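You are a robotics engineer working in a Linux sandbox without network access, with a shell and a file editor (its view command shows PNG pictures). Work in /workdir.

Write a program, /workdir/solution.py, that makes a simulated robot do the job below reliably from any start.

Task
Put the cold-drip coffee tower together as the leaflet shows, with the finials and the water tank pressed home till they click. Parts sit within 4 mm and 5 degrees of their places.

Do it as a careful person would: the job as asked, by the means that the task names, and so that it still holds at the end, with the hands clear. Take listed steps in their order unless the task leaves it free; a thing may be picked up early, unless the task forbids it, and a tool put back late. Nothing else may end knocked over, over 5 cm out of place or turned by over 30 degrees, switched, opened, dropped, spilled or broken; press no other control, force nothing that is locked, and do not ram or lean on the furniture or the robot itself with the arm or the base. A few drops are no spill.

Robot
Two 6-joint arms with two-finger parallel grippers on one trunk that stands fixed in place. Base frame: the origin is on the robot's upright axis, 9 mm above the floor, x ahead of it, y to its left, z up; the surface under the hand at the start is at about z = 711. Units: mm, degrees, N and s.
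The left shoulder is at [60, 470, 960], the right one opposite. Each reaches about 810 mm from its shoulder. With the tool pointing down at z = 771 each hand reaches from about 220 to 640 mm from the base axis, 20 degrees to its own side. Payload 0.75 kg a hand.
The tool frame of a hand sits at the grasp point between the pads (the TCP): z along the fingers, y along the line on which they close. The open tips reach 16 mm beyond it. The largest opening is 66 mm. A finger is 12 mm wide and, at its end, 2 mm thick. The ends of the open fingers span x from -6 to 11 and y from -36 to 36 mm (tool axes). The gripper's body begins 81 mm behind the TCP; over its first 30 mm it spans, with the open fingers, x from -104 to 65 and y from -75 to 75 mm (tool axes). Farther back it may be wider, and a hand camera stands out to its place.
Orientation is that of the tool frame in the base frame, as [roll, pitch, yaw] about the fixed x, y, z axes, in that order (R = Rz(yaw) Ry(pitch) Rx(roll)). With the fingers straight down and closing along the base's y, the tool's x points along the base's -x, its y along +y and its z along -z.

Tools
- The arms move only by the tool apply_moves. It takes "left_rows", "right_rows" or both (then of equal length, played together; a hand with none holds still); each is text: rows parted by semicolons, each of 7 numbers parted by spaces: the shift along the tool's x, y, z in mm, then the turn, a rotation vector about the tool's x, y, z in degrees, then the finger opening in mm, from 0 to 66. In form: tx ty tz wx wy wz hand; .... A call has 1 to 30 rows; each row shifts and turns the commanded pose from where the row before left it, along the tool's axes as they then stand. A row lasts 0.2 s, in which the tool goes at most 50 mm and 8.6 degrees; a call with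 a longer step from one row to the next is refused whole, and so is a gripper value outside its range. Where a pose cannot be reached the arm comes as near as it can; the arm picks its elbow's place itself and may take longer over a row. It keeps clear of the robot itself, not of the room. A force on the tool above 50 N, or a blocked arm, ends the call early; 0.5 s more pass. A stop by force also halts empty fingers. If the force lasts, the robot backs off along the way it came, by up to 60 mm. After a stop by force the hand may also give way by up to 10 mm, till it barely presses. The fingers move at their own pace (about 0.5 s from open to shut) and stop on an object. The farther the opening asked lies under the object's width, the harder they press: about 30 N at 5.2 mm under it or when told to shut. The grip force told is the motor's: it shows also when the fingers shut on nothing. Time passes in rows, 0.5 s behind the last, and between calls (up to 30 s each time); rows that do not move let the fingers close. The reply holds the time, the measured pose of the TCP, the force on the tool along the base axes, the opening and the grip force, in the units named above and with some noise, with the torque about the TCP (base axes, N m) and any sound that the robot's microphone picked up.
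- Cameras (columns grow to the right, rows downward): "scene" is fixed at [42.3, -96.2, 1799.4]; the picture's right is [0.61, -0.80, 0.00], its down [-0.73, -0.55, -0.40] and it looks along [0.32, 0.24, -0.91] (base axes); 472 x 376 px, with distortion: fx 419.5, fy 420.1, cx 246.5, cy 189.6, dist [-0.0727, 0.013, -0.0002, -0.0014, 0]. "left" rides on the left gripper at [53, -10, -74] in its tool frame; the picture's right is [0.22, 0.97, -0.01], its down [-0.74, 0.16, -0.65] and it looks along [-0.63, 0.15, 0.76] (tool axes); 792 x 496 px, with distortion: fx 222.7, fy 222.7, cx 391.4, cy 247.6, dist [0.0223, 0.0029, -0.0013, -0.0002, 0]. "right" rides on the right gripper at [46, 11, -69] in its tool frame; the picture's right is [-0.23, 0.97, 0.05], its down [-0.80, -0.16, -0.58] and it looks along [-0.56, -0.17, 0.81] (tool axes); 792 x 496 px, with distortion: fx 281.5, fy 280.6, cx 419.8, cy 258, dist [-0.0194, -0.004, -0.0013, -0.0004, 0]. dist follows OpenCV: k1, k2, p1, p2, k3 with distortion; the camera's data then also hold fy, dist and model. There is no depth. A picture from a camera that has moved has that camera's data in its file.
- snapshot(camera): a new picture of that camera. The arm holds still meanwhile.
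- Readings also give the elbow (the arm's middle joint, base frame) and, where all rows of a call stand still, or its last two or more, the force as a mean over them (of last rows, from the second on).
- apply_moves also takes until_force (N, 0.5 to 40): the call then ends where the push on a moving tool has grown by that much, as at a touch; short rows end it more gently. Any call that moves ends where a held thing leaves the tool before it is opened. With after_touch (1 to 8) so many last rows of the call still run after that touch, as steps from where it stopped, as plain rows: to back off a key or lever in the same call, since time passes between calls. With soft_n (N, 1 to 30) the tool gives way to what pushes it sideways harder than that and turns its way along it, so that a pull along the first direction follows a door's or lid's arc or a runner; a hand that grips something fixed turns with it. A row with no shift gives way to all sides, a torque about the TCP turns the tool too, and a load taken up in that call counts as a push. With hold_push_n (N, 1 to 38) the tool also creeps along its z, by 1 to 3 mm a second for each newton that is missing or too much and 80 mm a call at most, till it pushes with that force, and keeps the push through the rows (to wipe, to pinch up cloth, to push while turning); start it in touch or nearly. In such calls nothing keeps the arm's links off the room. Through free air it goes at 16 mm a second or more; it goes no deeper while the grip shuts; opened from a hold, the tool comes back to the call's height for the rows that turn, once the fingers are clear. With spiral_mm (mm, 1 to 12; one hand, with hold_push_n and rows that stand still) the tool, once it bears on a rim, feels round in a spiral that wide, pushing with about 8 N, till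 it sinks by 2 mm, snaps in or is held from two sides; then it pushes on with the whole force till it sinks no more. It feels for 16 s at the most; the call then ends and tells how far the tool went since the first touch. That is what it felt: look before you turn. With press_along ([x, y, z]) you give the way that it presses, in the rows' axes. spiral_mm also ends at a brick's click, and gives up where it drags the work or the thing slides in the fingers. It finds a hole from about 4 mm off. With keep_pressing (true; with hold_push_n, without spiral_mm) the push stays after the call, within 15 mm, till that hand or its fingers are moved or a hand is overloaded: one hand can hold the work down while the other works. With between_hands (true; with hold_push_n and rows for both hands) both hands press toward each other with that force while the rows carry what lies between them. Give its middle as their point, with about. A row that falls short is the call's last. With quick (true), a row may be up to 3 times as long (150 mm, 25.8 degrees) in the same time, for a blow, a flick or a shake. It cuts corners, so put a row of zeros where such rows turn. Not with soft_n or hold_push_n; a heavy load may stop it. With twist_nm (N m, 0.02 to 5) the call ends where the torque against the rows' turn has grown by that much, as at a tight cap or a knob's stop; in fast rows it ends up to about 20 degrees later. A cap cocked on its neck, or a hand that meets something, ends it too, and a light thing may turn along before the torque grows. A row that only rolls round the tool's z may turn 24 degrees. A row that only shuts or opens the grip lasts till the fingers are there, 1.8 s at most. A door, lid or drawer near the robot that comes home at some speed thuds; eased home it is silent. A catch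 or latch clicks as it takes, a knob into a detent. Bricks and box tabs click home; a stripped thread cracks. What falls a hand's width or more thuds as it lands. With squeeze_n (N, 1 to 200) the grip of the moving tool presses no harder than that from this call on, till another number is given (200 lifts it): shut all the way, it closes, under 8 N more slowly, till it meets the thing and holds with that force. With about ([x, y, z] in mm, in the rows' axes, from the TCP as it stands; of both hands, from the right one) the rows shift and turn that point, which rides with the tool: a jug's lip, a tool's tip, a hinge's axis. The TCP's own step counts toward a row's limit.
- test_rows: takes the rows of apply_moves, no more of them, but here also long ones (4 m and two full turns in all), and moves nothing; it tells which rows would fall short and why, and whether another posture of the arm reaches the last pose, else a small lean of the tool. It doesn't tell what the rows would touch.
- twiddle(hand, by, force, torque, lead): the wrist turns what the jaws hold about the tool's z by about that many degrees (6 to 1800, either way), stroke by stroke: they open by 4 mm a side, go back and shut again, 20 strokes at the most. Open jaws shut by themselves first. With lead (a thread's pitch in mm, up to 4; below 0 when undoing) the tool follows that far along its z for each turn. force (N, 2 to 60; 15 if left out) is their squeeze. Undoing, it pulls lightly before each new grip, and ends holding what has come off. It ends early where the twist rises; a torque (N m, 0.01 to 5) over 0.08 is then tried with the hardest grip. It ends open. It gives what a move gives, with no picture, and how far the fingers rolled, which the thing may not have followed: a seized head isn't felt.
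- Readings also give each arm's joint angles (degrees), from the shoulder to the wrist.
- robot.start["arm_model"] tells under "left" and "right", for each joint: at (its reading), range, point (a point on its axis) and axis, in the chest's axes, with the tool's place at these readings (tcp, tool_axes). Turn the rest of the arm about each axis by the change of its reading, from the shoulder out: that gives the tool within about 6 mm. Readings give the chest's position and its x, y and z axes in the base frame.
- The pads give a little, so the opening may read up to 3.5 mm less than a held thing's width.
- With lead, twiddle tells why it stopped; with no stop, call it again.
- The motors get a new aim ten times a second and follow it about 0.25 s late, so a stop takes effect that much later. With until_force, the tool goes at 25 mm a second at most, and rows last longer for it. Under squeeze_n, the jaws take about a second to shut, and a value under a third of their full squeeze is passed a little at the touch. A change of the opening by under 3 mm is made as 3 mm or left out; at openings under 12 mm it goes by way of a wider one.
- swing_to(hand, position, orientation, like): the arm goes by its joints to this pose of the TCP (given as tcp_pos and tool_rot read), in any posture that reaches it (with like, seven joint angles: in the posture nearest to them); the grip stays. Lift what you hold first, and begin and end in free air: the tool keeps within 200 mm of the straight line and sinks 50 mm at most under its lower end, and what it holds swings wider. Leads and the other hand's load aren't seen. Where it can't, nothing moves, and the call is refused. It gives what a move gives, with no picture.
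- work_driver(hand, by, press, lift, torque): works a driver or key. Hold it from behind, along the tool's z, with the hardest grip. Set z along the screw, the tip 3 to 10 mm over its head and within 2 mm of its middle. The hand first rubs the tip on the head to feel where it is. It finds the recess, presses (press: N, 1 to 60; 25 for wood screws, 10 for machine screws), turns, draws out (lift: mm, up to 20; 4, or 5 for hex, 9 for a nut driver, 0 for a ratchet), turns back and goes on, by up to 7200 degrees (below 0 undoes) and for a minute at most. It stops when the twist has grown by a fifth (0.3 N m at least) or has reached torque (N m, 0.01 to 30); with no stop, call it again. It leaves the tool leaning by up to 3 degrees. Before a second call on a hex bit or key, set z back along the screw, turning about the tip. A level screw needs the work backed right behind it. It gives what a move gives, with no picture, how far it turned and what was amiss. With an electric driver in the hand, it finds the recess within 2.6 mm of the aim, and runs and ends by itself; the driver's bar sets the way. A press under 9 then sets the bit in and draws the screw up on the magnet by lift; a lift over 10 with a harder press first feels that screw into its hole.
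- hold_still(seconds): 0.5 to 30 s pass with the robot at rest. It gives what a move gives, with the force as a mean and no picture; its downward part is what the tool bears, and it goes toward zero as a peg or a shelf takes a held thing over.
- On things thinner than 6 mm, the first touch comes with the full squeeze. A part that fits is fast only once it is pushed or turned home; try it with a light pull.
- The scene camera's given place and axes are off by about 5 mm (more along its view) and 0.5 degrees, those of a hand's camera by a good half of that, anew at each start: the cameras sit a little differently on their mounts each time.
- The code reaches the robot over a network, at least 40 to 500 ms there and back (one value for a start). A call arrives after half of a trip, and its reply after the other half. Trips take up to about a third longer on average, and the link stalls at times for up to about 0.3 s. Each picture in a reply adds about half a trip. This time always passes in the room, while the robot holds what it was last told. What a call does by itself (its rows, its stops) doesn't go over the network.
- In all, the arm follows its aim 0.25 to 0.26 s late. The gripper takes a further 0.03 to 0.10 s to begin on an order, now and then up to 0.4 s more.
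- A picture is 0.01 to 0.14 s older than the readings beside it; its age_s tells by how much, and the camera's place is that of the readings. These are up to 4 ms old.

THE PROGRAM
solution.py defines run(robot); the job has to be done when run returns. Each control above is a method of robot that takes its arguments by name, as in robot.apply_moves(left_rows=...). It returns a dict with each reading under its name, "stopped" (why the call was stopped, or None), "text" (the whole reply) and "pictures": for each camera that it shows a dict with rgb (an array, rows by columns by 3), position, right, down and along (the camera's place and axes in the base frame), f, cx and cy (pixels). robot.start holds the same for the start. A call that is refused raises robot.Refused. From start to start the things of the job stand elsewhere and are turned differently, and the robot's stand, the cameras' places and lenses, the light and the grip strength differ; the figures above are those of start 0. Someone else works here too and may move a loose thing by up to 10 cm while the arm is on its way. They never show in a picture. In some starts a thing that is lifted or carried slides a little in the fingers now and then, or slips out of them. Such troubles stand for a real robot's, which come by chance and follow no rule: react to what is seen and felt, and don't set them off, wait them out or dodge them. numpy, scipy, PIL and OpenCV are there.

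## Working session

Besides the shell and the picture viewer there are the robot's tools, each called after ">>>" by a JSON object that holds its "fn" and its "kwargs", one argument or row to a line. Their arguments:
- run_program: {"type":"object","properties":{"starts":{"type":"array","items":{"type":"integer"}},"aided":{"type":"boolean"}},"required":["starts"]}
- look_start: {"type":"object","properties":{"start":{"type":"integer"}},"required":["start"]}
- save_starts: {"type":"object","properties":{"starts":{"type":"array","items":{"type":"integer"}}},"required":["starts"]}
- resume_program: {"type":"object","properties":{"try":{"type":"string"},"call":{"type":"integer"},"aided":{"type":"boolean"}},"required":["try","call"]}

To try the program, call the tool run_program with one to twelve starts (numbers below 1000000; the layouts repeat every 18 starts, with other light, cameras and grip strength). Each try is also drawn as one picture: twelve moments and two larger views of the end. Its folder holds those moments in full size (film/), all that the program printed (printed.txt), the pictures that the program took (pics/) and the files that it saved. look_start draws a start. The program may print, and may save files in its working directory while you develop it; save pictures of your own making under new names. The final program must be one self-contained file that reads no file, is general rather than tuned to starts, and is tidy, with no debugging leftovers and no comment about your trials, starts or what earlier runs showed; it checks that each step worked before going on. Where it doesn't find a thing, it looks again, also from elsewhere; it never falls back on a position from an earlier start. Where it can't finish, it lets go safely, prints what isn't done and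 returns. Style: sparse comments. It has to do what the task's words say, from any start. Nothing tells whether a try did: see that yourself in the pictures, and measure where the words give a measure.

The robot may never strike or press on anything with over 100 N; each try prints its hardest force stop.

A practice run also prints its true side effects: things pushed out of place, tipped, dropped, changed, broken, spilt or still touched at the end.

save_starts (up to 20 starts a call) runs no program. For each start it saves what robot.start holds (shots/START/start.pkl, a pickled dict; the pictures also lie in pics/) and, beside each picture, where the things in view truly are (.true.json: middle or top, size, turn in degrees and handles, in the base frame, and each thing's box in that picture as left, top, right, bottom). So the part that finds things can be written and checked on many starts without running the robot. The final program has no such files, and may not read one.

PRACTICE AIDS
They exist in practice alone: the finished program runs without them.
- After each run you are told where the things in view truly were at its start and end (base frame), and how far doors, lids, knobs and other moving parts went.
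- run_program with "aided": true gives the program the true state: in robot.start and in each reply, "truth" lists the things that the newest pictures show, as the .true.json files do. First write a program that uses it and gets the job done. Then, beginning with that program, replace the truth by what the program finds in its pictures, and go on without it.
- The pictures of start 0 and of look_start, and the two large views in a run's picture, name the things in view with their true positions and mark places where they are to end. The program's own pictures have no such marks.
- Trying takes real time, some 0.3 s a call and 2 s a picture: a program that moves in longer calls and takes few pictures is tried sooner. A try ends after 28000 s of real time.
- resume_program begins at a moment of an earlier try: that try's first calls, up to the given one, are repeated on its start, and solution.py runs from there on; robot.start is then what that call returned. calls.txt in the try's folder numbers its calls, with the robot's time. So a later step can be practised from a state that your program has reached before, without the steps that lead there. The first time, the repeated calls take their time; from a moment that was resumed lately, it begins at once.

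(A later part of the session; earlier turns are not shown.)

```bash
cd /workdir && cp -r src dev/src_033 && python3 dev/build.py && sed -n 1,420p solution.py
```

```text
unused local edges eye
unused local sketch places
unused local sketch eye
unused local depth lean
unused local support row
unused local support row
unused row 875
unused row 876
2348 lines; long: []
import contextlib
import copy
import heapq
import itertools
from collections import Counter, namedtuple

import cv2
import numpy as np
from scipy.linalg import block_diag
from scipy.ndimage import gaussian_filter, maximum_filter
from scipy.spatial import ConvexHull, Delaunay, cKDTree
from scipy.spatial.transform import Rotation

HANDS = ("left", "right")
SHOULDER = {"left": np.array([60.0, 470.0, 960.0]), "right": np.array([60.0, -470.0, 960.0])}
UPPER_ARM, ELBOW_BEND, FOREARM, HAND_LENGTH = 305.94, np.arctan2(60, 300), 300.0, 199.7
UP = np.array([0.0, 0.0, 1.0])
DEG = np.pi / 180
SHUT, WIDEST = 0.5, 66.0
STIFFNESS = np.array([250, 250, 250, 120, 120, 120])
LINK_WEIGHTS = np.array([0.0079, 0.0086, 0.0028])
LONGEST_ROW = np.repeat([45, 8 * DEG], 3)
STILL = np.radians([0.02, 0.05, 0.05, 0.08, 0.04, 0.1])


# ---------------------------------------------------------------- geometry

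def frame(rot=None, pos=(0, 0, 0)):
    out = np.eye(4)
    if rot is not None:
        out[:3, :3] = rot
    out[:3, 3] = pos
    return out


def inverse(pose):
    return frame(pose[:3, :3].T, -pose[:3, :3].T @ pose[:3, 3])


def apply(pose, points):
    return np.asarray(points, float) @ pose[:3, :3].T + pose[:3, 3]


def unapply(pose, points):
    return (points - pose[:3, 3]) @ pose[:3, :3]


def turn(vector):
    return cv2.Rodrigues(np.asarray(vector, float))[0]


def turn_of(rot):
    return Rotation.from_matrix(rot).as_rotvec()


def rot_x(angle):
    return turn([angle, 0, 0])


def rot_y(angle):
    return turn([0, angle, 0])


def rot_z(angle):
    return turn([0, 0, angle])


def arccos(value):
    return np.arccos(max(-1.0, min(1.0, value)))


def norm(v):
    return np.sqrt(np.einsum("...i,...i", v, v))


def unit(v):
    return v / (norm(v)[..., None] + 1e-12)


def shifted(pose, by):
    return frame(pose[:3, :3], pose[:3, 3] + by)


def nudged(pose, step):
    return frame(turn(step[3:]) @ pose[:3, :3], pose[:3, 3] + step[:3])


def gap(a, b):
    return np.r_[b[:3, 3] - a[:3, 3], turn_of(b[:3, :3] @ a[:3, :3].T)]


def lever(arm):
    """Maps a small motion about one point to the same motion about that point plus arm."""
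    out = np.eye(6)
    out[:3, 3:] = np.cross(arm, np.eye(3))
    return out


def tool_rot(heading, tilt, roll=0.0):
    return rot_z(heading) @ rot_y(np.pi - tilt) @ rot_z(roll)


def bearing(v):
    return np.arctan2(v[1], v[0])


def wrap(angle, period=2 * np.pi):
    return (angle + period / 2) % period - period / 2


def chain(side, q):
    """Tool pose, and a point and the axis of each joint."""
    waist = rot_z(q[0])
    elbow = SHOULDER[side] + waist @ rot_y(q[1] + ELBOW_BEND)[:, 2] * UPPER_ARM
    fore = waist @ rot_y(q[1] + q[2]) @ rot_z(q[3])
    wrist = elbow + fore[:, 2] * FOREARM
    rot = fore @ rot_y(q[4]) @ rot_z(q[5])
    points = np.array([SHOULDER[side], SHOULDER[side], elbow, wrist, wrist, wrist])
    axes = np.array([UP, waist[:, 1], waist[:, 1], fore[:, 2], fore[:, 1], rot[:, 2]])
    return frame(rot, wrist + rot[:, 2] * HAND_LENGTH), points, axes


def jacobian(side, q):
    pose, points, axes = chain(side, q)
    return np.vstack([np.cross(axes, pose[:3, 3] - points).T, axes.T])


def joints(side, pose, near=np.zeros(6)):
    """Joint angles for a tool pose, with the wrist flipped whichever way is nearer."""
    wrist = pose[:3, 3] - pose[:3, 2] * HAND_LENGTH - SHOULDER[side]
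    span, lean = norm(wrist), np.arctan2(np.hypot(*wrist[:2]), wrist[2])
    upper = lean - arccos((UPPER_ARM ** 2 + span ** 2 - FOREARM ** 2) / (2 * UPPER_ARM * span))
    fore = lean + arccos((FOREARM ** 2 + span ** 2 - UPPER_ARM ** 2) / (2 * FOREARM * span))
    m = (rot_z(bearing(wrist)) @ rot_y(fore)).T @ pose[:3, :3]
    q = np.array([bearing(wrist), upper - ELBOW_BEND, fore - upper + ELBOW_BEND,
                  np.arctan2(m[1, 2], m[0, 2]), arccos(m[2, 2]), np.arctan2(m[2, 1], -m[2, 0])])
    flipped = np.r_[q[:3], wrap(q[3] + np.pi), -q[4], wrap(q[5] + np.pi)]
    return min(q, flipped, key=lambda option: np.abs(option - near) @ [0, 0, 0, 3, 2, 1])


# ---------------------------------------------------------------- shapes, at the kit's nominal size

POST_CIRCLE = 62.0
CORNERS = POST_CIRCLE * np.array([[np.cos(a), np.sin(a), 0] for a in np.radians([90, 210, 330])])
SKETCH_POINTS = 48


def circle(radius, z, centre=(0, 0, 0), step=1.5):
    a = np.linspace(0, 2 * np.pi, int(np.clip(2 * np.pi * radius / step, 8, 200)), endpoint=False)
    out = np.c_[np.cos(a), np.sin(a), 0 * a]
    return centre + out * radius + z * UP, out[:, [1, 0, 2]] * [-1, 1, 0]


def segment(a, b, step=2.0):
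    a, b = np.asarray(a, float), np.asarray(b, float)
    n = max(1, int(norm(b - a) / step))
    return a + np.outer((np.arange(n) + 0.5) / n, b - a), np.tile(unit(b - a), (n, 1))


def joined(curves):
    return (np.vstack([c[0] for c in curves]), np.vstack([c[1] for c in curves]),
            np.concatenate([np.full(len(c[0]), i) for i, c in enumerate(curves)]))


def thinned(array, count):
    return array[((np.arange(count) + 0.5) * len(array) / count).astype(int)]


class Turned:
    """A solid of revolution. Its profile runs (radius, z, shows as an edge) from the foot to the top."""

    def __init__(self, profile, clear=False, lined=False, holes=None):
        self.profile = np.array(profile, float)
        self.clear, self.rough = clear, 0.3 if clear else 0.15
        self.radius, self.height = self.profile[:, :2].max(0)
        self.middle, self.extent = UP * self.height / 2, np.hypot(self.radius, self.height / 2)
        self.curves = [circle(r, z) for r, z, shows in self.profile if shows]
        self.curves += [circle(*holes, corner) for corner in CORNERS if holes]
        sides = list(zip(self.profile[:-1, :2], self.profile[1:, :2]))
        self.walls = [(p, q) for p, q in sides if q[1] - p[1] > 1.5]
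        self.linings = [(q, p) for p, q in sides if lined and p[1] - q[1] > 1.5]
        rings = np.vstack([np.linspace(p, q, int(norm(q - p) / 7) + 1, endpoint=False) for p, q in sides])
        self.cloud = np.vstack([circle(r, z, step=6)[0] for r, z in rings if r > 0])
        self.stands = self.profile[self.profile[:, 1] == 0, 0].max() > self.height / 9
        self.sketches, self.half = None, self.height

    def section(self, low, high):
        """The same solid, sketched only between two heights."""
        part = copy.copy(self)
        part.sketches, part.middle, part.half = None, UP * (low + high) / 2, (high - low) / 2
        part.cloud = self.cloud[np.abs(self.cloud[:, 2] - part.middle[2]) <= part.half]
        return part

    def edges(self, eye):
        curves = list(self.curves)
        for (r0, z0), (r1, z1) in self.walls + self.linings:
            cosine = (r0 + (r1 - r0) * (eye[2] - z0) / (z1 - z0)) / (np.hypot(*eye[:2]) + 1e-6)
            for sign in (-1, 1):
                if abs(cosine) < 0.97:
                    out = rot_z(bearing(eye) + sign * np.arccos(cosine))[:, 0]
                    curves.append(segment(out * r0 + z0 * UP, out * r1 + z1 * UP, 1.5))
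                else:
                    curves.append((np.zeros((0, 3)),) * 2)
        return joined(curves)

    def sketch(self, rots, places, eye, every):
        """A few visible edge points and tangents for each of many poses."""
        if self.sketches is None:
            self.sketches = np.array([self.seen_from(self.middle + 350 * rot_y(a)[:, 2])
                                      for a in np.radians(np.arange(4, 184, 8))])
        axis = rots[:, :, 2]
        toward = unit(eye - places - axis * self.height / 2)
        cosine = (toward * axis).sum(1)
        front = unit(toward - axis * cosine[:, None])
        chosen = self.sketches[:, :, ::every][(np.arccos(cosine) / (8 * DEG)).astype(int)]
        return (chosen @ np.stack([front, np.cross(axis, front), axis], 1)[:, None]).transpose(1, 0, 2, 3)

    def rests(self):
        """Ways to rest on the table, upright first: (lean, height of the middle, turn after which it looks alike)."""
        outline = np.vstack([self.profile[:, :2] * [sign, 1] for sign in (1, -1)]) - [0, self.height / 2]
        hull, out = ConvexHull(outline), [(0, self.height / 2, 0)]
        reversible = np.array_equal(self.profile[::-1, 0], self.profile[:, 0])
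        for ends, (nr, nz, offset) in zip(outline[hull.simplices], hull.equations):
            a, b = sorted(ends @ [nz, -nr])
            if nr > -1e-6 and -0.99 < nz < 1.5 - reversible and b - a > 10 and a < 4 and b > -4:
                out.append((arccos(-nz), -offset, 2 * np.pi * (nr > 0.1)))
        return out

    def depth(self, lean):
        """How far the solid reaches below the middle of its foot."""
        return (self.profile[:, :2] @ [np.sin(lean), -np.cos(lean)]).max()

    def seen_from(self, eye):
        points, tangents, _ = self.edges(eye)
        hidden = (self.hides(points, eye) & (not self.linings)) + 2 * (np.abs(points[:, 2] - self.middle[2]) > self.half)
        keep = thinned(np.flatnonzero(hidden == hidden.min()), SKETCH_POINTS)
        return points[keep], tangents[keep]

    def hides(self, points, eye):
        (r0, z0), (dr, dz) = self.profile[:-1, :2].T, np.diff(self.profile[:, :2], axis=0).T
        d = unit(eye - points)
        pz, vz = points[:, 2:], d[:, 2:] + 1e-9
        aa, ab, bb = ((u[:, :2] * v[:, :2]).sum(1)[:, None] for u, v in ((d, d), (d, points), (points, points)))
        flat = dz == 0
        t = (z0[flat] - pz) / vz
        along = (np.sqrt(np.abs(aa * t * t + 2 * ab * t + bb)) - r0[flat]) / dr[flat]
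        hit = ((t > 1.5) & (along > 0) & (along < 1)).any(1)
        r0, z0, dr, dz = r0[~flat], z0[~flat], dr[~flat], dz[~flat]
        m, n = dr / dz * vz, r0 - 0.03 * np.sign(dz) + dr / dz * (pz - z0)
        a, b, c = aa - m * m + 1e-12, ab - m * n, bb - n * n
        disc = b * b - a * c
        for sign in (-1, 1):
            t = (sign * np.sqrt(np.abs(disc)) - b) / a
            along = (pz + t * vz - z0) / dz
            hit |= ((disc > 0) & (t > 0.8) & (along > 0) & (along < 1)).any(1)
        return hit

    def distance(self, points):
        """Roughly how far points lie outside the solid, its hollows filled."""
        r, z = norm(points[:, :2]), points[:, 2]
        return np.min([np.maximum(r - np.interp(z, (p[1], q[1]), (p[0], q[0])), np.maximum(p[1] - z, z - q[1]))
                       for p, q in self.walls], 0)


class Slab:
    """A convex polygon with a thickness, its corners rounded, with holes given as (radius, centre)."""

    clear, stands = False, True

    def __init__(self, corners, height, rounding=0.0, bore=0.0, holes=(), rough=0.15):
        self.corners = np.pad(np.array(corners, float)[:, :2], ((0, 0), (0, 1)))
        self.height, self.rounding, self.bore, self.rough = height, rounding, bore, rough
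        self.radius = norm(self.corners).max() + rounding
        self.middle, self.extent = UP * height / 2, np.hypot(self.radius, height / 2)
        self.sides = np.roll(self.corners, -1, 0) - self.corners
        self.outward = unit(np.cross(self.sides, UP))
        top = self.rim(height) + [circle(r, height, centre) for r, centre in holes]
        self.curves = top + self.rim(0) + [segment(c, c + height * UP) for c in self.corners if not rounding]
        self.top = [thinned(a, SKETCH_POINTS) for a in joined(top)[:2]]
        span = np.arange(-self.radius, self.radius, max(8, self.radius / 16))
        face = np.array([(x, y, height) for x in span for y in span])
        self.cloud = np.vstack([joined(self.curves)[0][::3], face[self.outside(face) < 0]])

    def rim(self, z):
        curves = [circle(self.bore, z)] if self.bore else []
        for corner, side, before, out in zip(self.corners, self.sides, np.roll(self.sides, 1, 0), self.outward):
            start = corner + out * self.rounding + z * UP
            curves.append(segment(start, start + side))
            if self.rounding:
                points, tangents = circle(self.rounding, z, corner)
                keep = ((points - corner) @ side < 0) & ((points - corner) @ before > 0)
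                curves.append((points[keep], tangents[keep]))
        return curves

    def edges(self, eye):
        return joined(self.curves)

    def sketch(self, rots, places, eye, every):
        return [a[::every] @ rots.transpose(0, 2, 1) for a in self.top]

    def rests(self):
        return [(0, self.height / 2, 2 * np.pi / 3 if len(self.corners) == 3 else np.pi)]

    def depth(self, lean):
        return 0.0

    def outside(self, points):
        p = (points[..., None, :] - self.corners)[..., :2]
        along = np.clip((p * self.sides[:, :2]).sum(-1) / (self.sides ** 2).sum(1), 0, 1)
        d = norm(p - along[..., None] * self.sides[:, :2]).min(-1)
        d = np.where((p * self.outward[:, :2]).sum(-1).max(-1) < 0, -d, d) - self.rounding
        return np.maximum(d, self.bore - norm(points[..., :2])) if self.bore else d

    def hides(self, points, eye):
        d = unit(eye - points)
        t = (np.linspace(0, self.height, 4) - points[:, 2:]) / (d[:, 2:] + 1e-9)
        return ((t > 1.5) & (self.outside(points[:, None] + t[..., None] * d[:, None]) < 0)).any(1)

    def distance(self, points):
        return np.maximum(self.outside(points), np.abs(points[:, 2] - self.height / 2) - self.height / 2)


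def board(length, width, height):
    return Slab(np.array([(1, 1), (-1, 1), (-1, -1), (1, -1)]) * [length / 2, width / 2], height, rough=0.6)


def shelf(bore):
    return Slab(CORNERS, 10, 15, bore, [(4.6, corner) for corner in CORNERS])


SHAPES = {
    "base": Turned([(0, 0, 0), (82, 0, 1), (82, 22, 1), (34.4, 22, 0), (34.4, 25, 1), (31.5, 25, 1), (31.5, 22, 0),
                    (0, 22, 0)], holes=(5.9, 22)),
    "coaster": Turned([(0, 0, 0), (30, 0, 1), (30, 12, 1), (0, 12, 0)]),
    "beaker": Turned([(0, 0, 0), (28, 0, 0), *((28, ring + edge, 1) for ring in (22.7, 37.7, 52.7) for edge in (-0.7, 0.7)),
                      (28, 74, 1), (25.5, 74, 1), (25.5, 5, 1), (0, 5, 0)], clear=True),
    "long post": Turned([(0, 0, 0), (5.2, 0, 1), (5.2, 15.3, 0), (10, 15.3, 1), (10, 120.3, 1), (4, 120.3, 1),
                         (4, 149.5, 0), (1.5, 153, 1), (0, 153, 0)]),
    "filter shelf": shelf(21.5),
    "cup": Turned([(0, 0, 0), (20.3, 0, 1), (20.3, 18, 0), (27, 18, 1), (27, 66, 1), (24, 66, 1), (24, 21.5, 0),
                   (0, 21.5, 0)], clear=True),
    "sieve": Turned([(0, 0, 0), (22.4, 0, 1), (22.4, 2, 1), (3, 2, 0), (3, 31.5, 0), (6.5, 31.5, 1), (6.5, 41.5, 1),
                     (5, 43.5, 1), (0, 43.5, 0)]),
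    "spreader": Turned([(0, 0, 0), (30, 0, 1), (30, 16.8, 1), (27.5, 16.8, 1), (27.5, 9, 0), (0, 9, 0)]),
    "short post": Turned([(0, 0, 0), (4.5, 0, 1), (10, 0, 1), (10, 87.5, 1), (4, 87.5, 1), (4, 106.5, 0),
                          (1.5, 110, 1), (0, 110, 0)]),
    "valve shelf": shelf(12.3),
    "finial": Turned([(0, 0, 0), (4.7, 0, 1), (9, 0, 1), (9, 15, 0), (7.2, 17.7, 1), (0, 17.7, 0)]),
    "valve": Turned([(0, 0, 0), (2, 0, 1), (4, 7, 0), (4, 16, 0), (11.3, 17, 1), (11.3, 26, 0), (16.8, 26, 1),
                     (16.8, 35.6, 1), (16.8, 41.5, 1), (16.8, 48, 1), (9.6, 48, 1), (9, 34, 0), (0, 34, 0)]),
    "tank": Turned([(0, 0, 0), (8.5, 0, 1), (8.5, 14, 0), (14.5, 14, 0), (28.5, 28, 0), (28.5, 87, 0), (26, 87, 1),
                    (26, 28, 1), (6.5, 14, 1), (6.5, 0.1, 0), (0, 0.1, 0)], clear=True, lined=True),
    "lid": Turned([(0, 0, 0), (24, 0, 0), (24, 5, 0), (30, 5, 1), (30, 10, 1), (4.7, 10, 0), (4.7, 16, 0), (8, 16, 1),
                   (8, 25.3, 1), (5.8, 28, 1), (0, 28, 0)]),
}
FIXTURES = {"long rack": (151.5, 40.3, 23.5), "short rack": (151.5, 40, 9), "stand": (130.5, 46, 32), "leaflet": (300, 420, 2)}
PEG = Turned([(0, 0, 0), (4, 0, 1), (4, 20, 1), (0, 20, 0)])


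class Convex:
    def __init__(self, corners):
        self.corners = np.array(corners, float)
        self.planes = np.unique(ConvexHull(self.corners).equations.round(3), axis=0)
        self.middle = (self.corners.min(0) + self.corners.max(0)) / 2
        self.extent = norm(self.corners - self.middle).max()
        self.cloud = np.vstack([self.corners] + [segment(a, b, 20)[0] for a, b in itertools.combinations(self.corners, 2)])

    def distance(self, points):
        return (points @ self.planes[:, :3].T + self.planes[:, 3]).max(-1)

    def depth(self, eye, rays, margin):
        rate = rays @ self.planes[:, :3].T + 1e-9
        t = (margin - self.planes[:, :3] @ eye - self.planes[:, 3]) / rate
        enter = np.where(rate < 0, t, 0).max(-1).clip(0)
        return np.where(enter < np.where(rate > 0, t, np.inf).min(-1), enter, 1e4)


def block(x, y, z):
    return Convex(list(itertools.product(x, y, z)))


# The finger on the tool's +y side, with the grip shut.
FINGER = [Convex([(4, 0.5, 17), (-5, -0.3, 15), (4, 2, 17), (-5, 2, 15), (15, 6, -38), (15, 24, -37),
                  (-30, 7, -53), (-24, 24, -37), (-30, 26, -53)]),
          Convex([(x, y, z) for y in (7, 27) for x, z in
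                  ((15, -39), (22, -47), (23, -53), (18, -59), (-28, -59), (-30, -53))]),
          block((-23, 15), (8, 27), (-58, -90))]
PALM = [block((-28, 28), (-77, 77), (-111, -80)), block((20, 68), (-32, 32), (-102, -68)),
        Convex([(x, y, z) for y in (-25, 25) for x, z in ((-20, -81), (-80, -83), (-128, -104), (-128, -152), (-20, -152))]),
        block((-42, 38), (-40, 40), (-228, -108))]
LINK = block((-28, 28), (-35, 35), (-30, 325))
# The plate that carries the arms juts out over the table, and the robot keeps its hands a margin away from it.
PLATE_EDGE, PLATE_MARGIN = 170, 14
PLATE = block((-300, PLATE_EDGE), (-600, 600), (768, 833))
BODY = [PLATE] + [block((x - 65, x + 65), (y - 65, y + 65), (833, z + 40)) for x, y, z in SHOULDER.values()]


def hand_solids(tool, opening):
    jaws = [tool @ frame(np.diag([1, sign, 1]), [0, sign * opening / 2, 0]) for sign in (1, -1)]
    return [(solid, jaw) for jaw in jaws for solid in FINGER] + [(solid, tool) for solid in PALM]


def link_solids(side, q):
    _, points, _ = chain(side, q)
    return [(LINK, frame(rot_z(q[0]) @ rot_y(q[1] + bend), start)) for start, bend in
            ((points[1], ELBOW_BEND), (points[2], q[2]))]


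# ---------------------------------------------------------------- pictures

TONES = np.array([[0.58, 0.58, 0.58], [1.0, -1.0, 0], [0.58, 0.58, -1.16]], np.float32)


def camera_pose(picture):
    u, _, v = np.linalg.svd(np.array([picture["right"], picture["down"], picture["along"]]).T)
    return frame(u @ v, picture["position"])


def sample(image, uv, method=cv2.INTER_LINEAR):
    flat = uv.reshape(-1, 2).astype(np.float32)
```

```bash
cd /workdir && ls runs/033_start91; head -120 runs/033_start91/log.txt | cut -c1-220
```

```text
calls.txt
film
film.png
log.txt
obs.pkl
pics
printed.txt
rec.pkl
s0.pkl
s1.pkl
s10.pkl
s11.pkl
s12.pkl
s13.pkl
s14.pkl
s15.pkl
s16.pkl
s17.pkl
s18.pkl
s2.pkl
s3.pkl
s4.pkl
s5.pkl
s6.pkl
s7.pkl
s8.pkl
s9.pkl
solution.py
79/85 missing [] scale 0.99995519962512 table 718.4693286961127
79/85 saved 0
79/85 COASTER right lean 10  cost 5.2 skew 0
82/85   obs coaster 1.27 tower 1.00 
82/85    near
83/120     glide [ 2.2 -0.5  1.1  0.1 -0.1 -0.3] [1.3 0.1 1.9] 
84/120   obs coaster 1.19 tower 1.00 
84/120    near
85/121       inch [ 0.6 -0.5 -8. ] step 6.0 owed -0.1 [ 1.6 -0.5  1.5] 
86/122       inch [ 1.   0.2 -3.4] step 4.0 owed -0.6 [-3.7 -0.8  2.1] 
87/123       inch [ 0.1 -0.  -1. ] step 2.2 owed -0.2 [-2.9 -0.7  2.1] 
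88/124       inch [-0.6 -0.   0.2] step 1.3 owed 0.1 [-3.   0.3  1.9] 
89/125       inch [ 5.5 -9.6  1.3] step 6.0 owed 1.4 [-3.5 -0.4  2. ] 
90/126       inch [ 3.1 -4.6  0.5] step 5.5 owed 1.0 [-4.6 -1.   0.2] 
91/127       inch [ 1.8 -1.8  0.4] step 2.8 owed 0.3 [-4.3 -0.5  1.2] 
92/128       inch [ 0.2 -0.3  0.6] step 2.2 owed 0.3 [-4.2  0.2  1.7] 
93/130   grip 58.7 of 60.0 [ 0.2  0.  -0.6 -0.  -0.1 -0.3]
94/132     glide [ 0.4 -0.3  0.2  0.1 -0.1  0.2] [ 3.5  0.7 -3.1] 
95/132   obs coaster 0.98 tower 1.00 
95/132   in hand [-0.4 -0.4 -0.  -0.5 -0.9 -0.2]
95/132   to seat
101/132   obs coaster 0.93 tower 1.02 
101/132   in hand [ 0.2 -0.1 -1.  -0.7  0.9 -0.2]
102/142     glide [ 0.8  0.4  1.8 -0.1 -0.1  0.1] [1.  0.9 1.1] 
104/142   obs coaster 0.87 tower 1.04 
104/142   in hand [ 0.3  0.  -1.2 -0.7  1.1 -0.2]
105/144       inch [ -0.5   0.  -10.5] step 2.5 owed -0.0 [0.9 2.6 0.9] 
106/145       inch [ 0.7  1.  -6.8] step 2.5 owed -1.2 [0.8 0.  1. ] 
107/146       inch [-0.5 -1.7 -5. ] step 2.5 owed 0.7 [-2.4 -3.1  1.3] 
108/147       inch [ 0.8  0.3 -2. ] step 2.5 owed -0.0 [ 5.2  7.2 -2.7] 
109/148       inch [-0.7  0.7 -0.6] step 2.2 owed 0.8 [-4.  -4.6  2.4] 
109/148   at 0 [ 0.8 -0.7  0.5 -0.2  0.   0. ]
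111/148   obs coaster 1.00 tower 1.05 
111/148   in hand [ 0.3 -0.  -1.1 -0.6  1.  -0.2]
111/148   seen at [ 0.8 -0.6  0.5 -0.3 -0.2 -0. ]
113/151     glide [-2.5  0.  -1.1 -0.1  0.1  0. ] [ 4.2  6.5 -1.9] 
114/153     glide [ 0.   0.3 -2.9 -0.2  0.2 -0.3] [-0.2 -1.5 -2.3] 
117/153     searched 0.20 0.22
117/153   obs tower 0.20 BAD
117/153   LOST base [407.2  19.5 730.7] None
118/156     glide [ 0.2 -0.6  0.3  0.1 -0.2 -0.1] [ 0.2  1.5 -2.5] 
125/156   found tower [399.8  11.8 718.2] 0.0
125/156 COASTER left lean 10  cost 4.3 skew 0
130/156     searched 0.24 1.36
130/156   obs coaster 1.36 tower 1.00 
130/156    near long rack 0.15/24
131/185     glide [ 0.7  1.3  0.3  0.  -0.2 -0.2] [-0.4  0.5  1.3] 
132/185   obs coaster 1.53 tower 1.00 
132/185    near
133/186       inch [ 0.   0.6 -7.2] step 6.0 owed -0.3 [-2.8  3.8  1.1] 
134/187       inch [-0.5  0.3 -3.5] step 3.6 owed -0.1 [-0.2  0.7  1.4] 
135/188       inch [-0.5  0.2 -1.5] step 2.2 owed 0.2 [ 0.5 -0.7  1.7] 
136/189       inch [-0.2 -0.5 -0.4] step 1.8 owed 0.9 [ 1.  -0.5  1.2] 
137/190       inch [  3.  -10.5  -0.4] step 6.0 owed 0.5 [-3.   3.6  0.4] 
138/191       inch [ 1.3 -5.  -0.2] step 5.4 owed 0.0 [-5.2  4.2  2.2] 
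139/192       inch [ 1.  -2.2 -0.3] step 2.6 owed -0.2 [-5.4  5.   1.8] 
140/193       inch [ 0.6  0.5 -0.6] step 2.2 owed -0.5 [-4.2  4.7  1.3] 
141/195   grip 58.7 of 60.0 [ 0.5  0.6  0.5  0.1  0.1 -0.4]
142/197     glide [ 0.1 -0.4  0.4  0.   0.1  0.1] [ 0.  -0.7 -2.3] 
143/197   obs coaster 0.95 tower 1.00 
143/197   in hand [ 0.3  0.1  1.  -0.6 -0.  -0.3]
143/197   to seat
148/197   obs coaster 1.05 tower 0.95 
148/197   in hand [ 1.2  0.4 -0.1 -0.7  0.9 -0.3]
149/205     glide [ 0.8 -0.4  2.6 -0.1 -0.   0.1] [ 0.6 -0.5  0.9] 
151/205   obs coaster 0.97 tower 0.98 
151/205   in hand [ 1.2  0.4 -0.  -0.6  0.7 -0.3]
152/206       inch [ -0.   -0.4 -10.1] step 2.5 owed -1.0 [-0.1 -0.7  1.5] 
153/207       inch [-0.  -0.3 -7.3] step 2.5 owed -0.3 [-4.1  4.7  1.2] 
154/208       inch [ 0.6 -0.9 -4.9] step 2.5 owed 0.1 [-3.5  4.9  0.7] 
155/209       inch [-0.4  0.7 -2.3] step 2.4 owed -0.1 [-3.2  4.6  1.7] 
156/210       inch [-0.4  0.7 -0.1] step 2.2 owed 0.0 [ 0.9 -1.1 10. ] 
156/210   at 0 [ 0.5 -0.7  0.1 -0.5 -0.4  0.1]
158/210   obs coaster 1.16 tower 0.99 
158/210   in hand [ 1.1  0.5 -0.  -0.7 -0.1 -0.3]
158/210   seen at [ 0.4 -0.6  0.2 -1.1 -0.9 -0. ]
160/215     glide [-1.1  0.5  1.8  0.3 -0.  -0.1] [ 3.5 -5.6 -3.3] 
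161/217     glide [-0.  -1.2  0.4  0.1 -0.  -0.2] [ 0.2 -0.7 -1.5] 
164/217   obs coaster 1.59 tower 1.03 
164/217   end [ 0.1 -0.5 -0.6 -0.  -0.2  0. ]
164/217 saved 1
164/217 BEAKER left lean 20  cost 1.0 skew 0
170/217   obs beaker 1.02 tower 1.00 
170/217    near
171/233     glide [-1.3  2.  -0.5  0.2  0.2 -0.3] [ 0.  -0.6  2.2] 
172/233   obs beaker 1.06 tower 1.00 
172/233    near
173/235     glide [-0.4  1.1 -0.7  0.3  0.4  0. ] [-1.2  1.5  1. ] 
174/236       inch [-1.7  2.  -5.9] step 4.6 owed 1.2 [-2.1  1.8  1.6] 
175/237       inch [ 0.9  0.3 -2.6] step 2.9 owed 0.5 [ 0.  -1.1  1.8] 
176/238       inch [ 0.2 -0.2 -0.6] step 2.2 owed 0.5 [-2.2  1.8  2.3] 
177/239   grip 55.2 of 56.0 [ 0.3 -0.5  0.5  0.2  0.   0.1]
178/242     glide [-0.1 -0.4  0.1 -0.1 -0.2  0.3] [ 0.2 -0.4 -3.8] 
179/242   obs beaker 1.19 tower 1.00 
179/242   in hand [0.8 0.2 0.7 0.1 0.1 0.1]
179/242   to seat
185/242   obs beaker 0.99 tower 1.05 
185/242   in hand [ 0.9 -0.2  0.9  0.3 -0.1 -0. ]
186/253     glide [-0.8  0.7 -2.1  0.2  0.1 -0.1] [ 0.4 -0.8  0. ] 
188/253   obs beaker 1.06 tower 0.99 
188/253   in hand [ 1.4 -0.3  0.6  0.4  0.3 -0. ]
189/255       inch [ 0.1  1.5 -5.3] step 2.5 owed 1.7 [-2.3  4.1 -0.4] 
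190/256       inch [-0.4 -1.  -2.7] step 2.5 owed 1.1 [ 0.7 -0.7  0.3] 
191/257       inch [-0.5  0.2 -0.4] step 2.2 owed 0.7 [-2.2  3.9  0.5] 
191/257   at 0 [ 0.6 -0.2  0.4  0.4  0.4  0.2]
193/257   obs beaker 1.06 tower 0.95 
193/257   in hand [ 1.1 -0.2  0.7  0.4  0.1  0. ]
193/257   seen at [ 0.7 -0.5  0.4  0.3  0.3 -0. ]
195/262     glide [-0.1  0.1  1.1 -0.2 -0.3 -0.2] [ 0.3  0.1 -3. ] 
198/262   obs beaker 0.91 tower 1.02 
198/262   end [ 1.  -0.7  0.4 -0.1  0.   0. ]
198/262 saved 2
198/262 LONG POST left lean 30  cost 1.2 skew 0
203/262   obs long post 1.10 tower 1.00 
203/262    near
204/275     glide [ 0.2 -0.2  0.6  0.1  0.  -0. ] [-4.6  4.  -1.2] 
205/275   obs long post 1.07 tower 1.00 
205/275    near
206/279     glide [-0.2  0.6 -1.1  0.   0.3  0. ] [ 0.  -0.7  1.2] 
207/280       inch [ 0.4 -0.7 -4.6] step 4.4 owed 0.2 [-0.1 -0.3  1.7] 
```

```bash
cd /workdir && sed -n 105,135p runs/033_start91/calls.txt | cut -c1-260; ls runs/033_start91/pics | sed -n 1,140p | grep png | tr '\n' ' '; cat dev/mont.py | head -40
```

```text
105 144.1 s apply_moves
106 145.0 s apply_moves
107 146.1 s apply_moves
108 147.1 s apply_moves
109 148.1 s apply_moves
110 148.2 s snapshot
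111 148.5 s snapshot
112 149.7 s apply_moves
113 151.5 s apply_moves
114 153.5 s apply_moves
115 154.5 s apply_moves
116 154.6 s snapshot
117 154.8 s snapshot
118 156.7 s apply_moves
119 158.7 s swing_to
120 160.4 s swing_to
121 161.5 s hold_still
122 161.6 s snapshot
123 163.2 s swing_to
124 164.3 s hold_still
125 164.4 s snapshot
126 179.0 s apply_moves
127 180.9 s swing_to
128 182.5 s swing_to
129 183.6 s hold_still
130 183.7 s snapshot
131 185.5 s apply_moves
132 185.6 s snapshot
133 186.7 s apply_moves
134 187.7 s apply_moves
135 188.7 s apply_moves
000_left.png 000_right.png 000_scene.png 007_left.png 010_left.png 014_left.png 017_left.png 021_left.png 026_left.png 030_left.png 033_left.png 037_left.png 040_left.png 044_left.png 047_left.png 052_right.png 056_right.png 059_right.png 063_right.png 066_right.png 071_right.png 075_right.png 078_right.png 082_right.png 085_right.png 089_right.png 092_right.png 098_right.png 1006_left.png 1007_right.png 100_right.png 1029_left.png 1031_left.png 1040_left.png 1047_left.png 1050_left.png 1053_left.png 1056_left.png 1059_left.png 1061_left.png 1068_left.png 1074_left.png 1075_right.png 1077_left.png 1078_right.png 1088_left.png 1089_right.png 1093_left.png 1094_right.png 1101_left.png 1103_left.png 1110_left.png 1117_left.png 1118_right.png 1120_left.png 1121_right.png 113_right.png 1146_left.png 1147_right.png 1154_right.png 1156_right.png 1164_right.png 1169_left.png 1170_right.png 1172_left.png 1173_right.png 1179_left.png 1180_right.png 1184_left.png 1185_right.png import sys,cv2,numpy as np,glob
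def mont(ims,cols,out,scale=1,labels=None):
    ims=[cv2.resize(i,None,fx=scale,fy=scale,interpolation=cv2.INTER_AREA if scale<1 else cv2.INTER_CUBIC) for i in ims]
    H=max(i.shape[0] for i in ims);W=max(i.shape[1] for i in ims);rows=-(-len(ims)//cols)
    o=np.zeros((H*rows,W*cols,3),'u1')
    for k,i in enumerate(ims):
        o[k//cols*H:k//cols*H+i.shape[0],k%cols*W:k%cols*W+i.shape[1]]=i
        if labels: cv2.putText(o,str(labels[k]),(k%cols*W+3,k//cols*H+14),0,.45,(0,255,255),1)
    cv2.imwrite(out,o)
if __name__=='__main__':
    out,cols,scale=sys.argv[1],int(sys.argv[2]),float(sys.argv[3])
    fs=sys.argv[4:]
    mont([cv2.imread(f)[::-1,::-1] if ('left' in f or 'right' in f) else cv2.imread(f) for f in fs],cols,out,scale,[f.split('/')[-1][:-4] for f in fs])
```

```bash
cd /workdir && sed -n 1,380p src/h_job.py
```

```text
# ---------------------------------------------------------------- looking and moving

# Hand poses that together see the whole mat, for the right arm: (bearing, distance, tilt, roll, swerve).
SURVEY = [(0, 280, -15, 0, 0), (-20, 220, -15, -50, 0), (-20, 340, -15, -80, 0), (-20, 460, -15, -80, 0),
          (0, 460, -15, -80, 0), (15, 470, 0, 0, 0), (50, 460, 15, -40, 0), (40, 220, 15, -40, 0), (50, 280, 15, -40, 0),
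          (60, 400, -15, 40, 0), (62, 400, 35, 20, -25), (44, 410, 35, 60, 25)]

# Stages of a search: how far off to look, how far off to expect the thing, how far inside the mat, least likeness.
SEARCHES = [(1, 150, (20, 40), 0.26), (190, 300, (20, 40), 0.22)] + [(190, 300, (20, 40), 0.18)] * 2
SWEEPS = [(1500, 1500, (20, 40), 0.16)] * 3 + [(1500, 1500, (0, 0), 0.1)] * 3

# How much of a part's outline usually matches edges, where that isn't 0.6; and the share of it that counts as seen.
USUAL_MATCH = {"coaster": 0.5, "beaker": 0.38, "cup": 0.4, "finial": 0.42, "valve": 0.45, "tank": 0.27}
LEAST_MATCH = 0.5


def log(*a):
    pass


def shown(pose, goal):
    return (gap(goal, pose) / [1, 1, 1, DEG, DEG, DEG]).round(1)


class Lost(Exception):
    """Raised with a thing that is not where it should be."""


def spread_over(world):
    """Places on the table between the things that lie on it."""
    cells = grid((215, 800), (-800, 800), 15).reshape(-1, 3)
    middles = [world.middle(thing)[:2] for thing in world.things]
    return cells[Delaunay(middles).find_simplex(cells[:, :2]) >= 0]


class Rig:
    """The two arms with their cameras, and what they know of the table."""

    def __init__(self, robot):
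        self.robot = robot
        self.arms = {side: Arm(robot, side) for side in HANDS}
        self.world = World(self.arms)
        self.rng = np.random.default_rng(0)
        self.base = self.region = self.mat = None
        self.sweeps = 0

    def tower(self):
        return [thing for thing in self.world.things if thing.built]

    def missing(self):
        return list((Counter(ORDER + list(FIXTURES)) - Counter(thing.kind for thing in self.world.things)).elements())

    def held(self, side):
        return next((thing for thing in self.world.things if thing.hand == side), None)

    def load(self, side):
        thing = self.held(side)
        return thing and (thing.shape, self.world.local(thing))

    def look(self, side):
        reply = self.robot.snapshot(camera=side)
        self.arms[side].listen(reply)
        return self.world.view(side, reply["pictures"][side])

    def survey(self):
        views = []
        for arm in self.arms.values():
            arm.swing(HOME)
        for side, arm in self.arms.items():
            sign = DEG if side == "right" else -DEG
            for angle, distance, tilt, roll, swerve in SURVEY:
                at = SHOULDER[side] + rot_z(sign * angle)[:, 0] * distance - 5 * UP
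                arm.swing(joints(side, frame(tool_rot(sign * (angle + swerve), tilt * DEG, sign * roll), at)))
                arm.rest()
                views.append(self.look(side))
            arm.swing(HOME)
        self.take_in(views)

    def take_in(self, views):
        world = self.world
        if len(calibrate(world, views, self.rng)) < 2:
            raise Trouble("the base is not in sight")
        self.base = world.things[0]
        self.base.built = True
        for view in views:
            world.aim(view)
        balance(world, self.base, views)
        y = world.pose(self.base)[1, 3]
        self.region = (170, 800), (y - 610, y + 610)
        self.take_stock([kind for kind in ORDER if kind != "tank"], views, self.region, 0.3, False)
        world.fit(views, world.things)
        self.take_stock(["leaflet"], views, ((520, 800), (y - 250, y + 250)), 0.25, False)
        self.take_stock([kind for kind in self.missing() if kind in FIXTURES], views, self.region, 0.25, False)
        for least, any_way in ((0.25, False), (0.25, True), (0.2, True)):
            self.take_stock(self.missing(), views, self.region, least, any_way)
        world.fit(views, [thing for thing in world.things if thing.kind in SHAPES])
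        world.commit()
        self.mat = spread_over(world)
        for rack, post in itertools.product(world.all("short rack"), world.all("short post")):
            peg = apply(inverse(world.pose(rack)) @ world.pose(post), PEG.cloud * world.scale) / world.scale
            rack.shape.cloud = np.vstack([rack.shape.cloud, peg[rack.shape.outside(peg) < 0]])
        log("missing", self.missing(), "scale", world.scale, "table", world.table)

    def take_stock(self, kinds, views, region, least, any_way):
        world, found = self.world, []
        for kind, pose in identify(world, kinds, views, region, self.rng, least, any_way):
            found.append(world.add(kind))
            settle(world, found[-1], pose)
            claim(world, found[-1], views)
        return found

    def match(self, views, group, others, cov):
        """Fits a group of things from where they should be, and from where a search puts them if that is much better."""
        world = self.world

        def fit():
            for view in views:
                view.slack = np.zeros(6)
            found = world.fit(views, group + others)
            shares, counts = np.array([found[thing] for thing in group]).T
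            return shares / [USUAL_MATCH.get(thing.kind, 0.6) for thing in group] @ counts / max(counts.sum(), 20)

        start = world.x
        quality, kept = fit(), (world.x, world.posterior)
        if quality < 0.85:
            world.x = start
            world.search(views, group, cov, self.rng)
            searched = fit()
            log("    searched %.2f %.2f" % (quality, searched))
            if searched > quality + 0.1:
                return searched
            world.x, world.posterior = kept
        return quality

    def observe(self, views, thing, tower=()):
        """Refines the belief from new pictures, if they show the thing about where it should be."""
        world, tower = self.world, [part for part in tower if part is not thing]
        standing = self.match(views, tower, [], world.cov) if tower else 1
        if standing < LEAST_MATCH:
            log("  obs tower %.2f BAD" % standing)
            world.revert()
            raise Lost(self.base)
        quality = self.match(views, [thing], tower, world.posterior if tower else world.cov)
        log("  obs %s %.2f tower %.2f" % (thing.kind, quality, standing), "BAD" * bool(quality < LEAST_MATCH))
        if quality < LEAST_MATCH:
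            world.revert()
            return False
        world.commit()
        return True

    def strays(self, views):
        """The things that these views should show clearly, and don't."""
        things = [thing for thing in self.world.things
                  if not (thing.hand or thing.vouched or thing.built and thing is not self.base)]
        found = self.world.support(views, things, 3)
        log("   near", *["%s %.2f/%d" % (t.kind, s / c, c) for t, s, c in zip(things, *found) if c > 20 and s < 0.3 * c])
        return [thing for thing, support, count in zip(things, *found)
                if count > 15 + thing.shape.extent / 2 and support < 0.14 * count]

    def confirm(self, thing, side):
        """Checks that a loose part and its neighbours still lie where they were, and measures the part afresh."""
        world, views = self.world, [self.look(side)]
        world.loosen(thing.index, resting_doubt(world, thing, world.pose(thing)) * 0.8)
        for stray in self.strays(views) if self.observe(views, thing) else [thing]:
            raise Lost(stray)

    def looks_at(self, target, steep):
        views = []
        for side in HANDS:
            if norm((target - SHOULDER[side])[:2]) < 800 and self.watch(side, target, steep=steep):
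                self.arms[side].rest()
                views.append(self.look(side))
        return views

    def searches(self, track):
        """Looks along a track, then farther and farther off. Yields the views, their region and the least likeness."""
        views, track = [], np.reshape(track, (-1, 3))[:, :2].clip(*np.transpose(self.region))
        spots = np.vstack([thinned(track, int(norm(track[-1] - track[0]) / 150) + 1),
                           grid((220, 760), np.add(self.region[1], 110), 170).reshape(-1, 3)[:, :2]])
        off, done = cKDTree(track).query(spots)[0], -1
        for near, reach, rim, least in SEARCHES + SWEEPS * (self.sweeps < 12):
            self.sweeps += near > 1000
            for spot in spots[(off > done) & (off <= near)]:
                views += self.looks_at(np.r_[spot, self.world.table], 60)
            box, done = np.c_[track.min(0) - reach, track.max(0) + reach], near
            yield views, box.clip(*np.add(self.region, np.outer(rim, [1, -1])).T[..., None]), least

    def examine(self, thing, views):
        """Settles from close views which way a thing lies, and tells whether it is there at all."""
        world, usual = self.world, USUAL_MATCH.get(thing.kind, 0.6)

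        def fit(pose):
            world.revert()
            settle(world, thing, pose)
            share, count = world.fit(views, [thing])[thing]
            odds = (1 if lies_flat(world, thing, pose) else 0.85) * (0.75 if thing.shape.clear and pose[2, 2] < -0.9 else 1)
            return (share - usual / 3) * count * odds, share / usual, count

        poses = [world.pose(thing)] + rivals(world, thing, views, self.rng)
        fits = [fit(pose) for pose in poses]
        log("  examined", thing.kind, *["%d:%.0f/%.2f" % (arccos(p[2, 2]) / DEG, *f[:2]) for f, p in sorted(zip(fits, poses), key=lambda e: -e[0][0])[:8]])
        _, quality, count = fit(poses[fits.index(max(fits))])
        if quality > 0.55 and count > 20:
            world.commit()
            return True
        world.revert()
        return False

    def seek(self, kind, track):
        """Finds a thing that is missing, and with it any others that prove to have moved."""
        world = self.world
        for views, region, least in self.searches(track):
            strays = [thing for thing in self.strays(views) if not thing.built]
            world.things = [thing for thing in world.things if thing not in strays]
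            found = self.take_stock([kind] + [thing.kind for thing in strays], views, region, least, True)
            for thing in found + strays:
                thing.vouched = True
                if thing in found and thing.kind in SHAPES:
                    close = [view for steep in (60, 30) for view in self.looks_at(world.middle(thing), steep)]
                    views += close
                    if not self.examine(thing, close or views):
                        world.doubted.append((thing.kind, world.middle(thing)))
                        world.things.remove(thing)
                elif thing in strays and thing.kind != kind and thing.kind in self.missing():
                    world.things.append(thing)
                log("  stray" if thing in strays else "  found" if thing in world.things else "  false", thing.kind, world.middle(thing) - world.table * UP, world.pose(thing)[:3, 2])
            if any(thing in found for thing in world.all(kind)):
                return True
            if kind in FIXTURES:
                break
        return False

    def seek_tower(self):
        world, tower = self.world, self.tower()
        for views, region, least in self.searches(world.pose(self.base)[:3, 3]):
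            rest = world.things = [thing for thing in world.things if not thing.built]
            found = self.take_stock(["base"], views, region, least, False)
            world.things = tower + [thing for thing in rest if thing not in found]
            if found:
                old, fits = world.pose(self.base), []
                for angle in np.radians(np.arange(-60, 60, 3)):
                    pose = frame(rot_z(angle) @ old[:3, :3], np.r_[world.pose(found[0])[:2, 3], old[2, 3]])
                    world.carry(tower, pose @ np.linalg.inv(world.pose(self.base)))
                    fits.append((world.support(views, tower, 1.5)[0].sum(), angle, pose))
                world.carry(tower, max(fits)[2] @ np.linalg.inv(world.pose(self.base)))
                world.jolt(tower, doubt(3, 0.1, 0.02, 3))
                log("  found tower", world.pose(self.base)[:3, 3], max(fits)[1] / DEG)
                if self.match(views, tower, [], world.cov) > LEAST_MATCH:
                    world.commit()
                    self.base.vouched = True
                    return
                world.revert()
        raise Trouble("the tower is nowhere in sight")

    def travel(self, side, goal):
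        """Swings an arm to a posture, round whatever is in the way."""
        arm, world, barred = self.arms[side], self.world, []
        room = Room(world, side, other_arm=[self.arms[other(side)].q])
        while np.abs(goal - arm.q).max() > 4 * DEG:
            if len(barred) > 3:
                raise Trouble("the %s arm is blocked" % side)
            world.loosen(ARM_STATES[side][:9], [0.06 * DEG] * 6 + [0.5] * 3)
            for q in room.route(arm.q, goal, arm.width, self.load(side), barred, self.rng):
                arm.swing(q)
                if self.held(side):
                    self.feel(self.held(side))
                if np.abs(q - arm.q).max() > 4 * DEG:
                    log("  swing STOP", arm.stopped, (q - arm.q) / DEG)
                    barred.append(q)
                    break

    def hover(self, side, station):
        self.travel(other(side), HOME)
        self.travel(side, self.world.joints(side, station.above, station.q))

    def feel(self, thing):
        """Checks by the grip's width that a part is between the fingers."""
        if not max(SHUT, thing.grasp.width - 5.5) < self.arms[thing.grasp.side].width < thing.grasp.width + 4.5:
            log("  WIDTH", self.arms[thing.grasp.side].width)
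            raise Lost(thing)
        thing.felt_at = self.world.middle(thing)

    def watch(self, side, target, planned=(), steep=30):
        q = viewpoint(self.world, side, target, [self.arms[other(side)].q, *planned], steep, self.load(side))
        if q is not None:
            with contextlib.suppress(Trouble):
                self.travel(side, q)
                return True
        return False

    def glide(self, side, goal, step):
        """Takes the tool to a pose, easing out; on a way down it is over the goal before it arrives."""
        arm, world = self.arms[side], self.world
        start, path = world.tool(side), [arm.q]
        move = gap(start, goal)
        count = int(norm(move * [1, 1, 1, 150, 150, 150]) / step * 1.4) + 1
        haste = np.array([1.4, 1.4, 1, 1.4, 1.4, 1.4])
        for share in np.sin(np.arange(1, count + 1) / count * np.pi / 2) ** 1.3:
            path.append(world.joints(side, nudged(start, move * np.minimum(1, share * haste)), path[-1]))
        arm.follow(path[1:], keep=0.9)
        log("    glide", shown(world.tool(side), goal), arm.force, arm.stopped or "")

    def inch(self, side, wanted, way, stride, firm=False):
        """Steps along a way, correcting what is off it, till the wanted shift is made or something resists."""
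        arm, pushes, owed = self.arms[side], [1.0], 0.0
        while wanted() @ way > 0.7 and len(pushes) < 40:
            ahead = wanted() @ way
            step, off = min(ahead + 0.3, np.clip(ahead / 2, 2.2, stride)), wanted() - ahead * way
            arm.shift(step * way + off * max(0, 1 - 0.7 * firm / (norm(off) + 1e-6)))
            owed = 0.7 * max(owed, 0) + step - ahead + wanted() @ way
            rise = -arm.force @ way - np.median(pushes)
            pushes.append(-arm.force @ way)
            log("      inch", wanted().round(1), "step %.1f owed %.1f" % (step, owed), arm.force, arm.stopped or "")
            if arm.stopped or owed > 4 + firm or (rise > 3 + 3 * firm and owed > 0.8 and len(pushes) > 2):
                return False
        return True


# ---------------------------------------------------------------- the job

# Where each part goes: (what carries it, height of its foot on that, how deep it slides in or on).
SEATS = {"coaster": ("base", 21.8, 3), "beaker": ("coaster", 12, 0), "long post": ("base", 6.8, 15.3),
         "filter shelf": ("base", 127.7, 32.5), "cup": ("filter shelf", -8, 18), "sieve": ("cup", 22, 44),
         "spreader": ("cup", 60.3, 6), "short post": ("long post", 131.2, 22), "valve shelf": ("base", 226.4, 22),
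         "finial": ("short post", 98, 12), "valve": ("valve shelf", -16, 26), "tank": ("valve", 33.5, 14),
         "lid": ("tank", 82, 5)}
CLICKS = ("finial", "tank")
TOLERANCES = {"beaker": 2.3, "finial": 5, "tank": 5}
ATTEMPTS, PECKS, HARDEST_PUSH = 14, 8, 38

Seat = namedtuple("Seat", "host offset depth")


def facing(thing, pose, like):
    """The one of a part's equivalent poses that is turned most like another."""
    rot = pose[:3, :3].T @ like[:3, :3]
    angle = np.arctan2(rot[1, 0] - rot[0, 1], rot[0, 0] + rot[1, 1])
    return pose @ frame(rot_z(angle if thing.kind in GRIPS else angle - wrap(angle, 2 * np.pi / 3)))


class Builder(Rig):
    def seat_pose(self, seat):
        if not seat.host:
            return seat.offset
        spin = rot_z(bearing(self.world.pose(self.base)[:3, 0]))
        return frame(spin, apply(self.world.pose(seat.host), seat.offset * self.world.scale))

    def offset(self, thing, seat):
        pose = self.world.pose(thing)
        return gap(facing(thing, self.seat_pose(seat), pose), pose)

    def sits(self, thing, seat, within):
        off = self.offset(thing, seat)
        return max(norm(off[:2]), off[2], norm(off[3:]) / (1.4 * DEG)) < within

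    def choose(self, kind):
        """The loose part of a kind that is nearest to the base, and the free seat farthest from its side."""
        world = self.world
        host, height, depth = SEATS[kind]
        offsets = CORNERS if kind == "long post" else [np.zeros(3)]
        seats = [Seat(thing, offset + height * UP, depth * world.scale) for thing in world.all(host) for offset in offsets]
        seats = [seat for seat in seats
                 if all(norm(self.offset(thing, seat)[:2]) > 20 for thing in world.all(kind) if thing.built)]
        thing = min((thing for thing in world.all(kind) if not thing.built),
                    key=lambda thing: (not thing.hand, world.pose(thing)[2, 2] < 0.9,
                                       norm(gap(world.pose(thing), world.pose(self.base))[:2])))
        shoulder = SHOULDER[thing.hand or HANDS[bool(world.pose(thing)[1, 3] < 0)]]
        return thing, max(seats, key=lambda seat: norm(self.seat_pose(seat)[:3, 3] - shoulder))

    def sight(self, thing, eyes, slide, tower=()):
        """Measures how a part sits in the hand, allowing for it to have slid and turned between the fingertips."""
        self.feel(thing)
        views = [self.look(eye) for eye in eyes]
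        for shift, tilt in ((slide, 2.5 * slide), (4, 10), (4, 20)):
            self.world.jolt([thing], np.r_[shift, slide / 3, shift, np.radians([tilt / 3, tilt, tilt / 3])], 10 * UP)
            if self.observe(views, thing, tower):
                log("  in hand", shown(self.world.local(thing), inverse(thing.grasp.pose)))
                return
```

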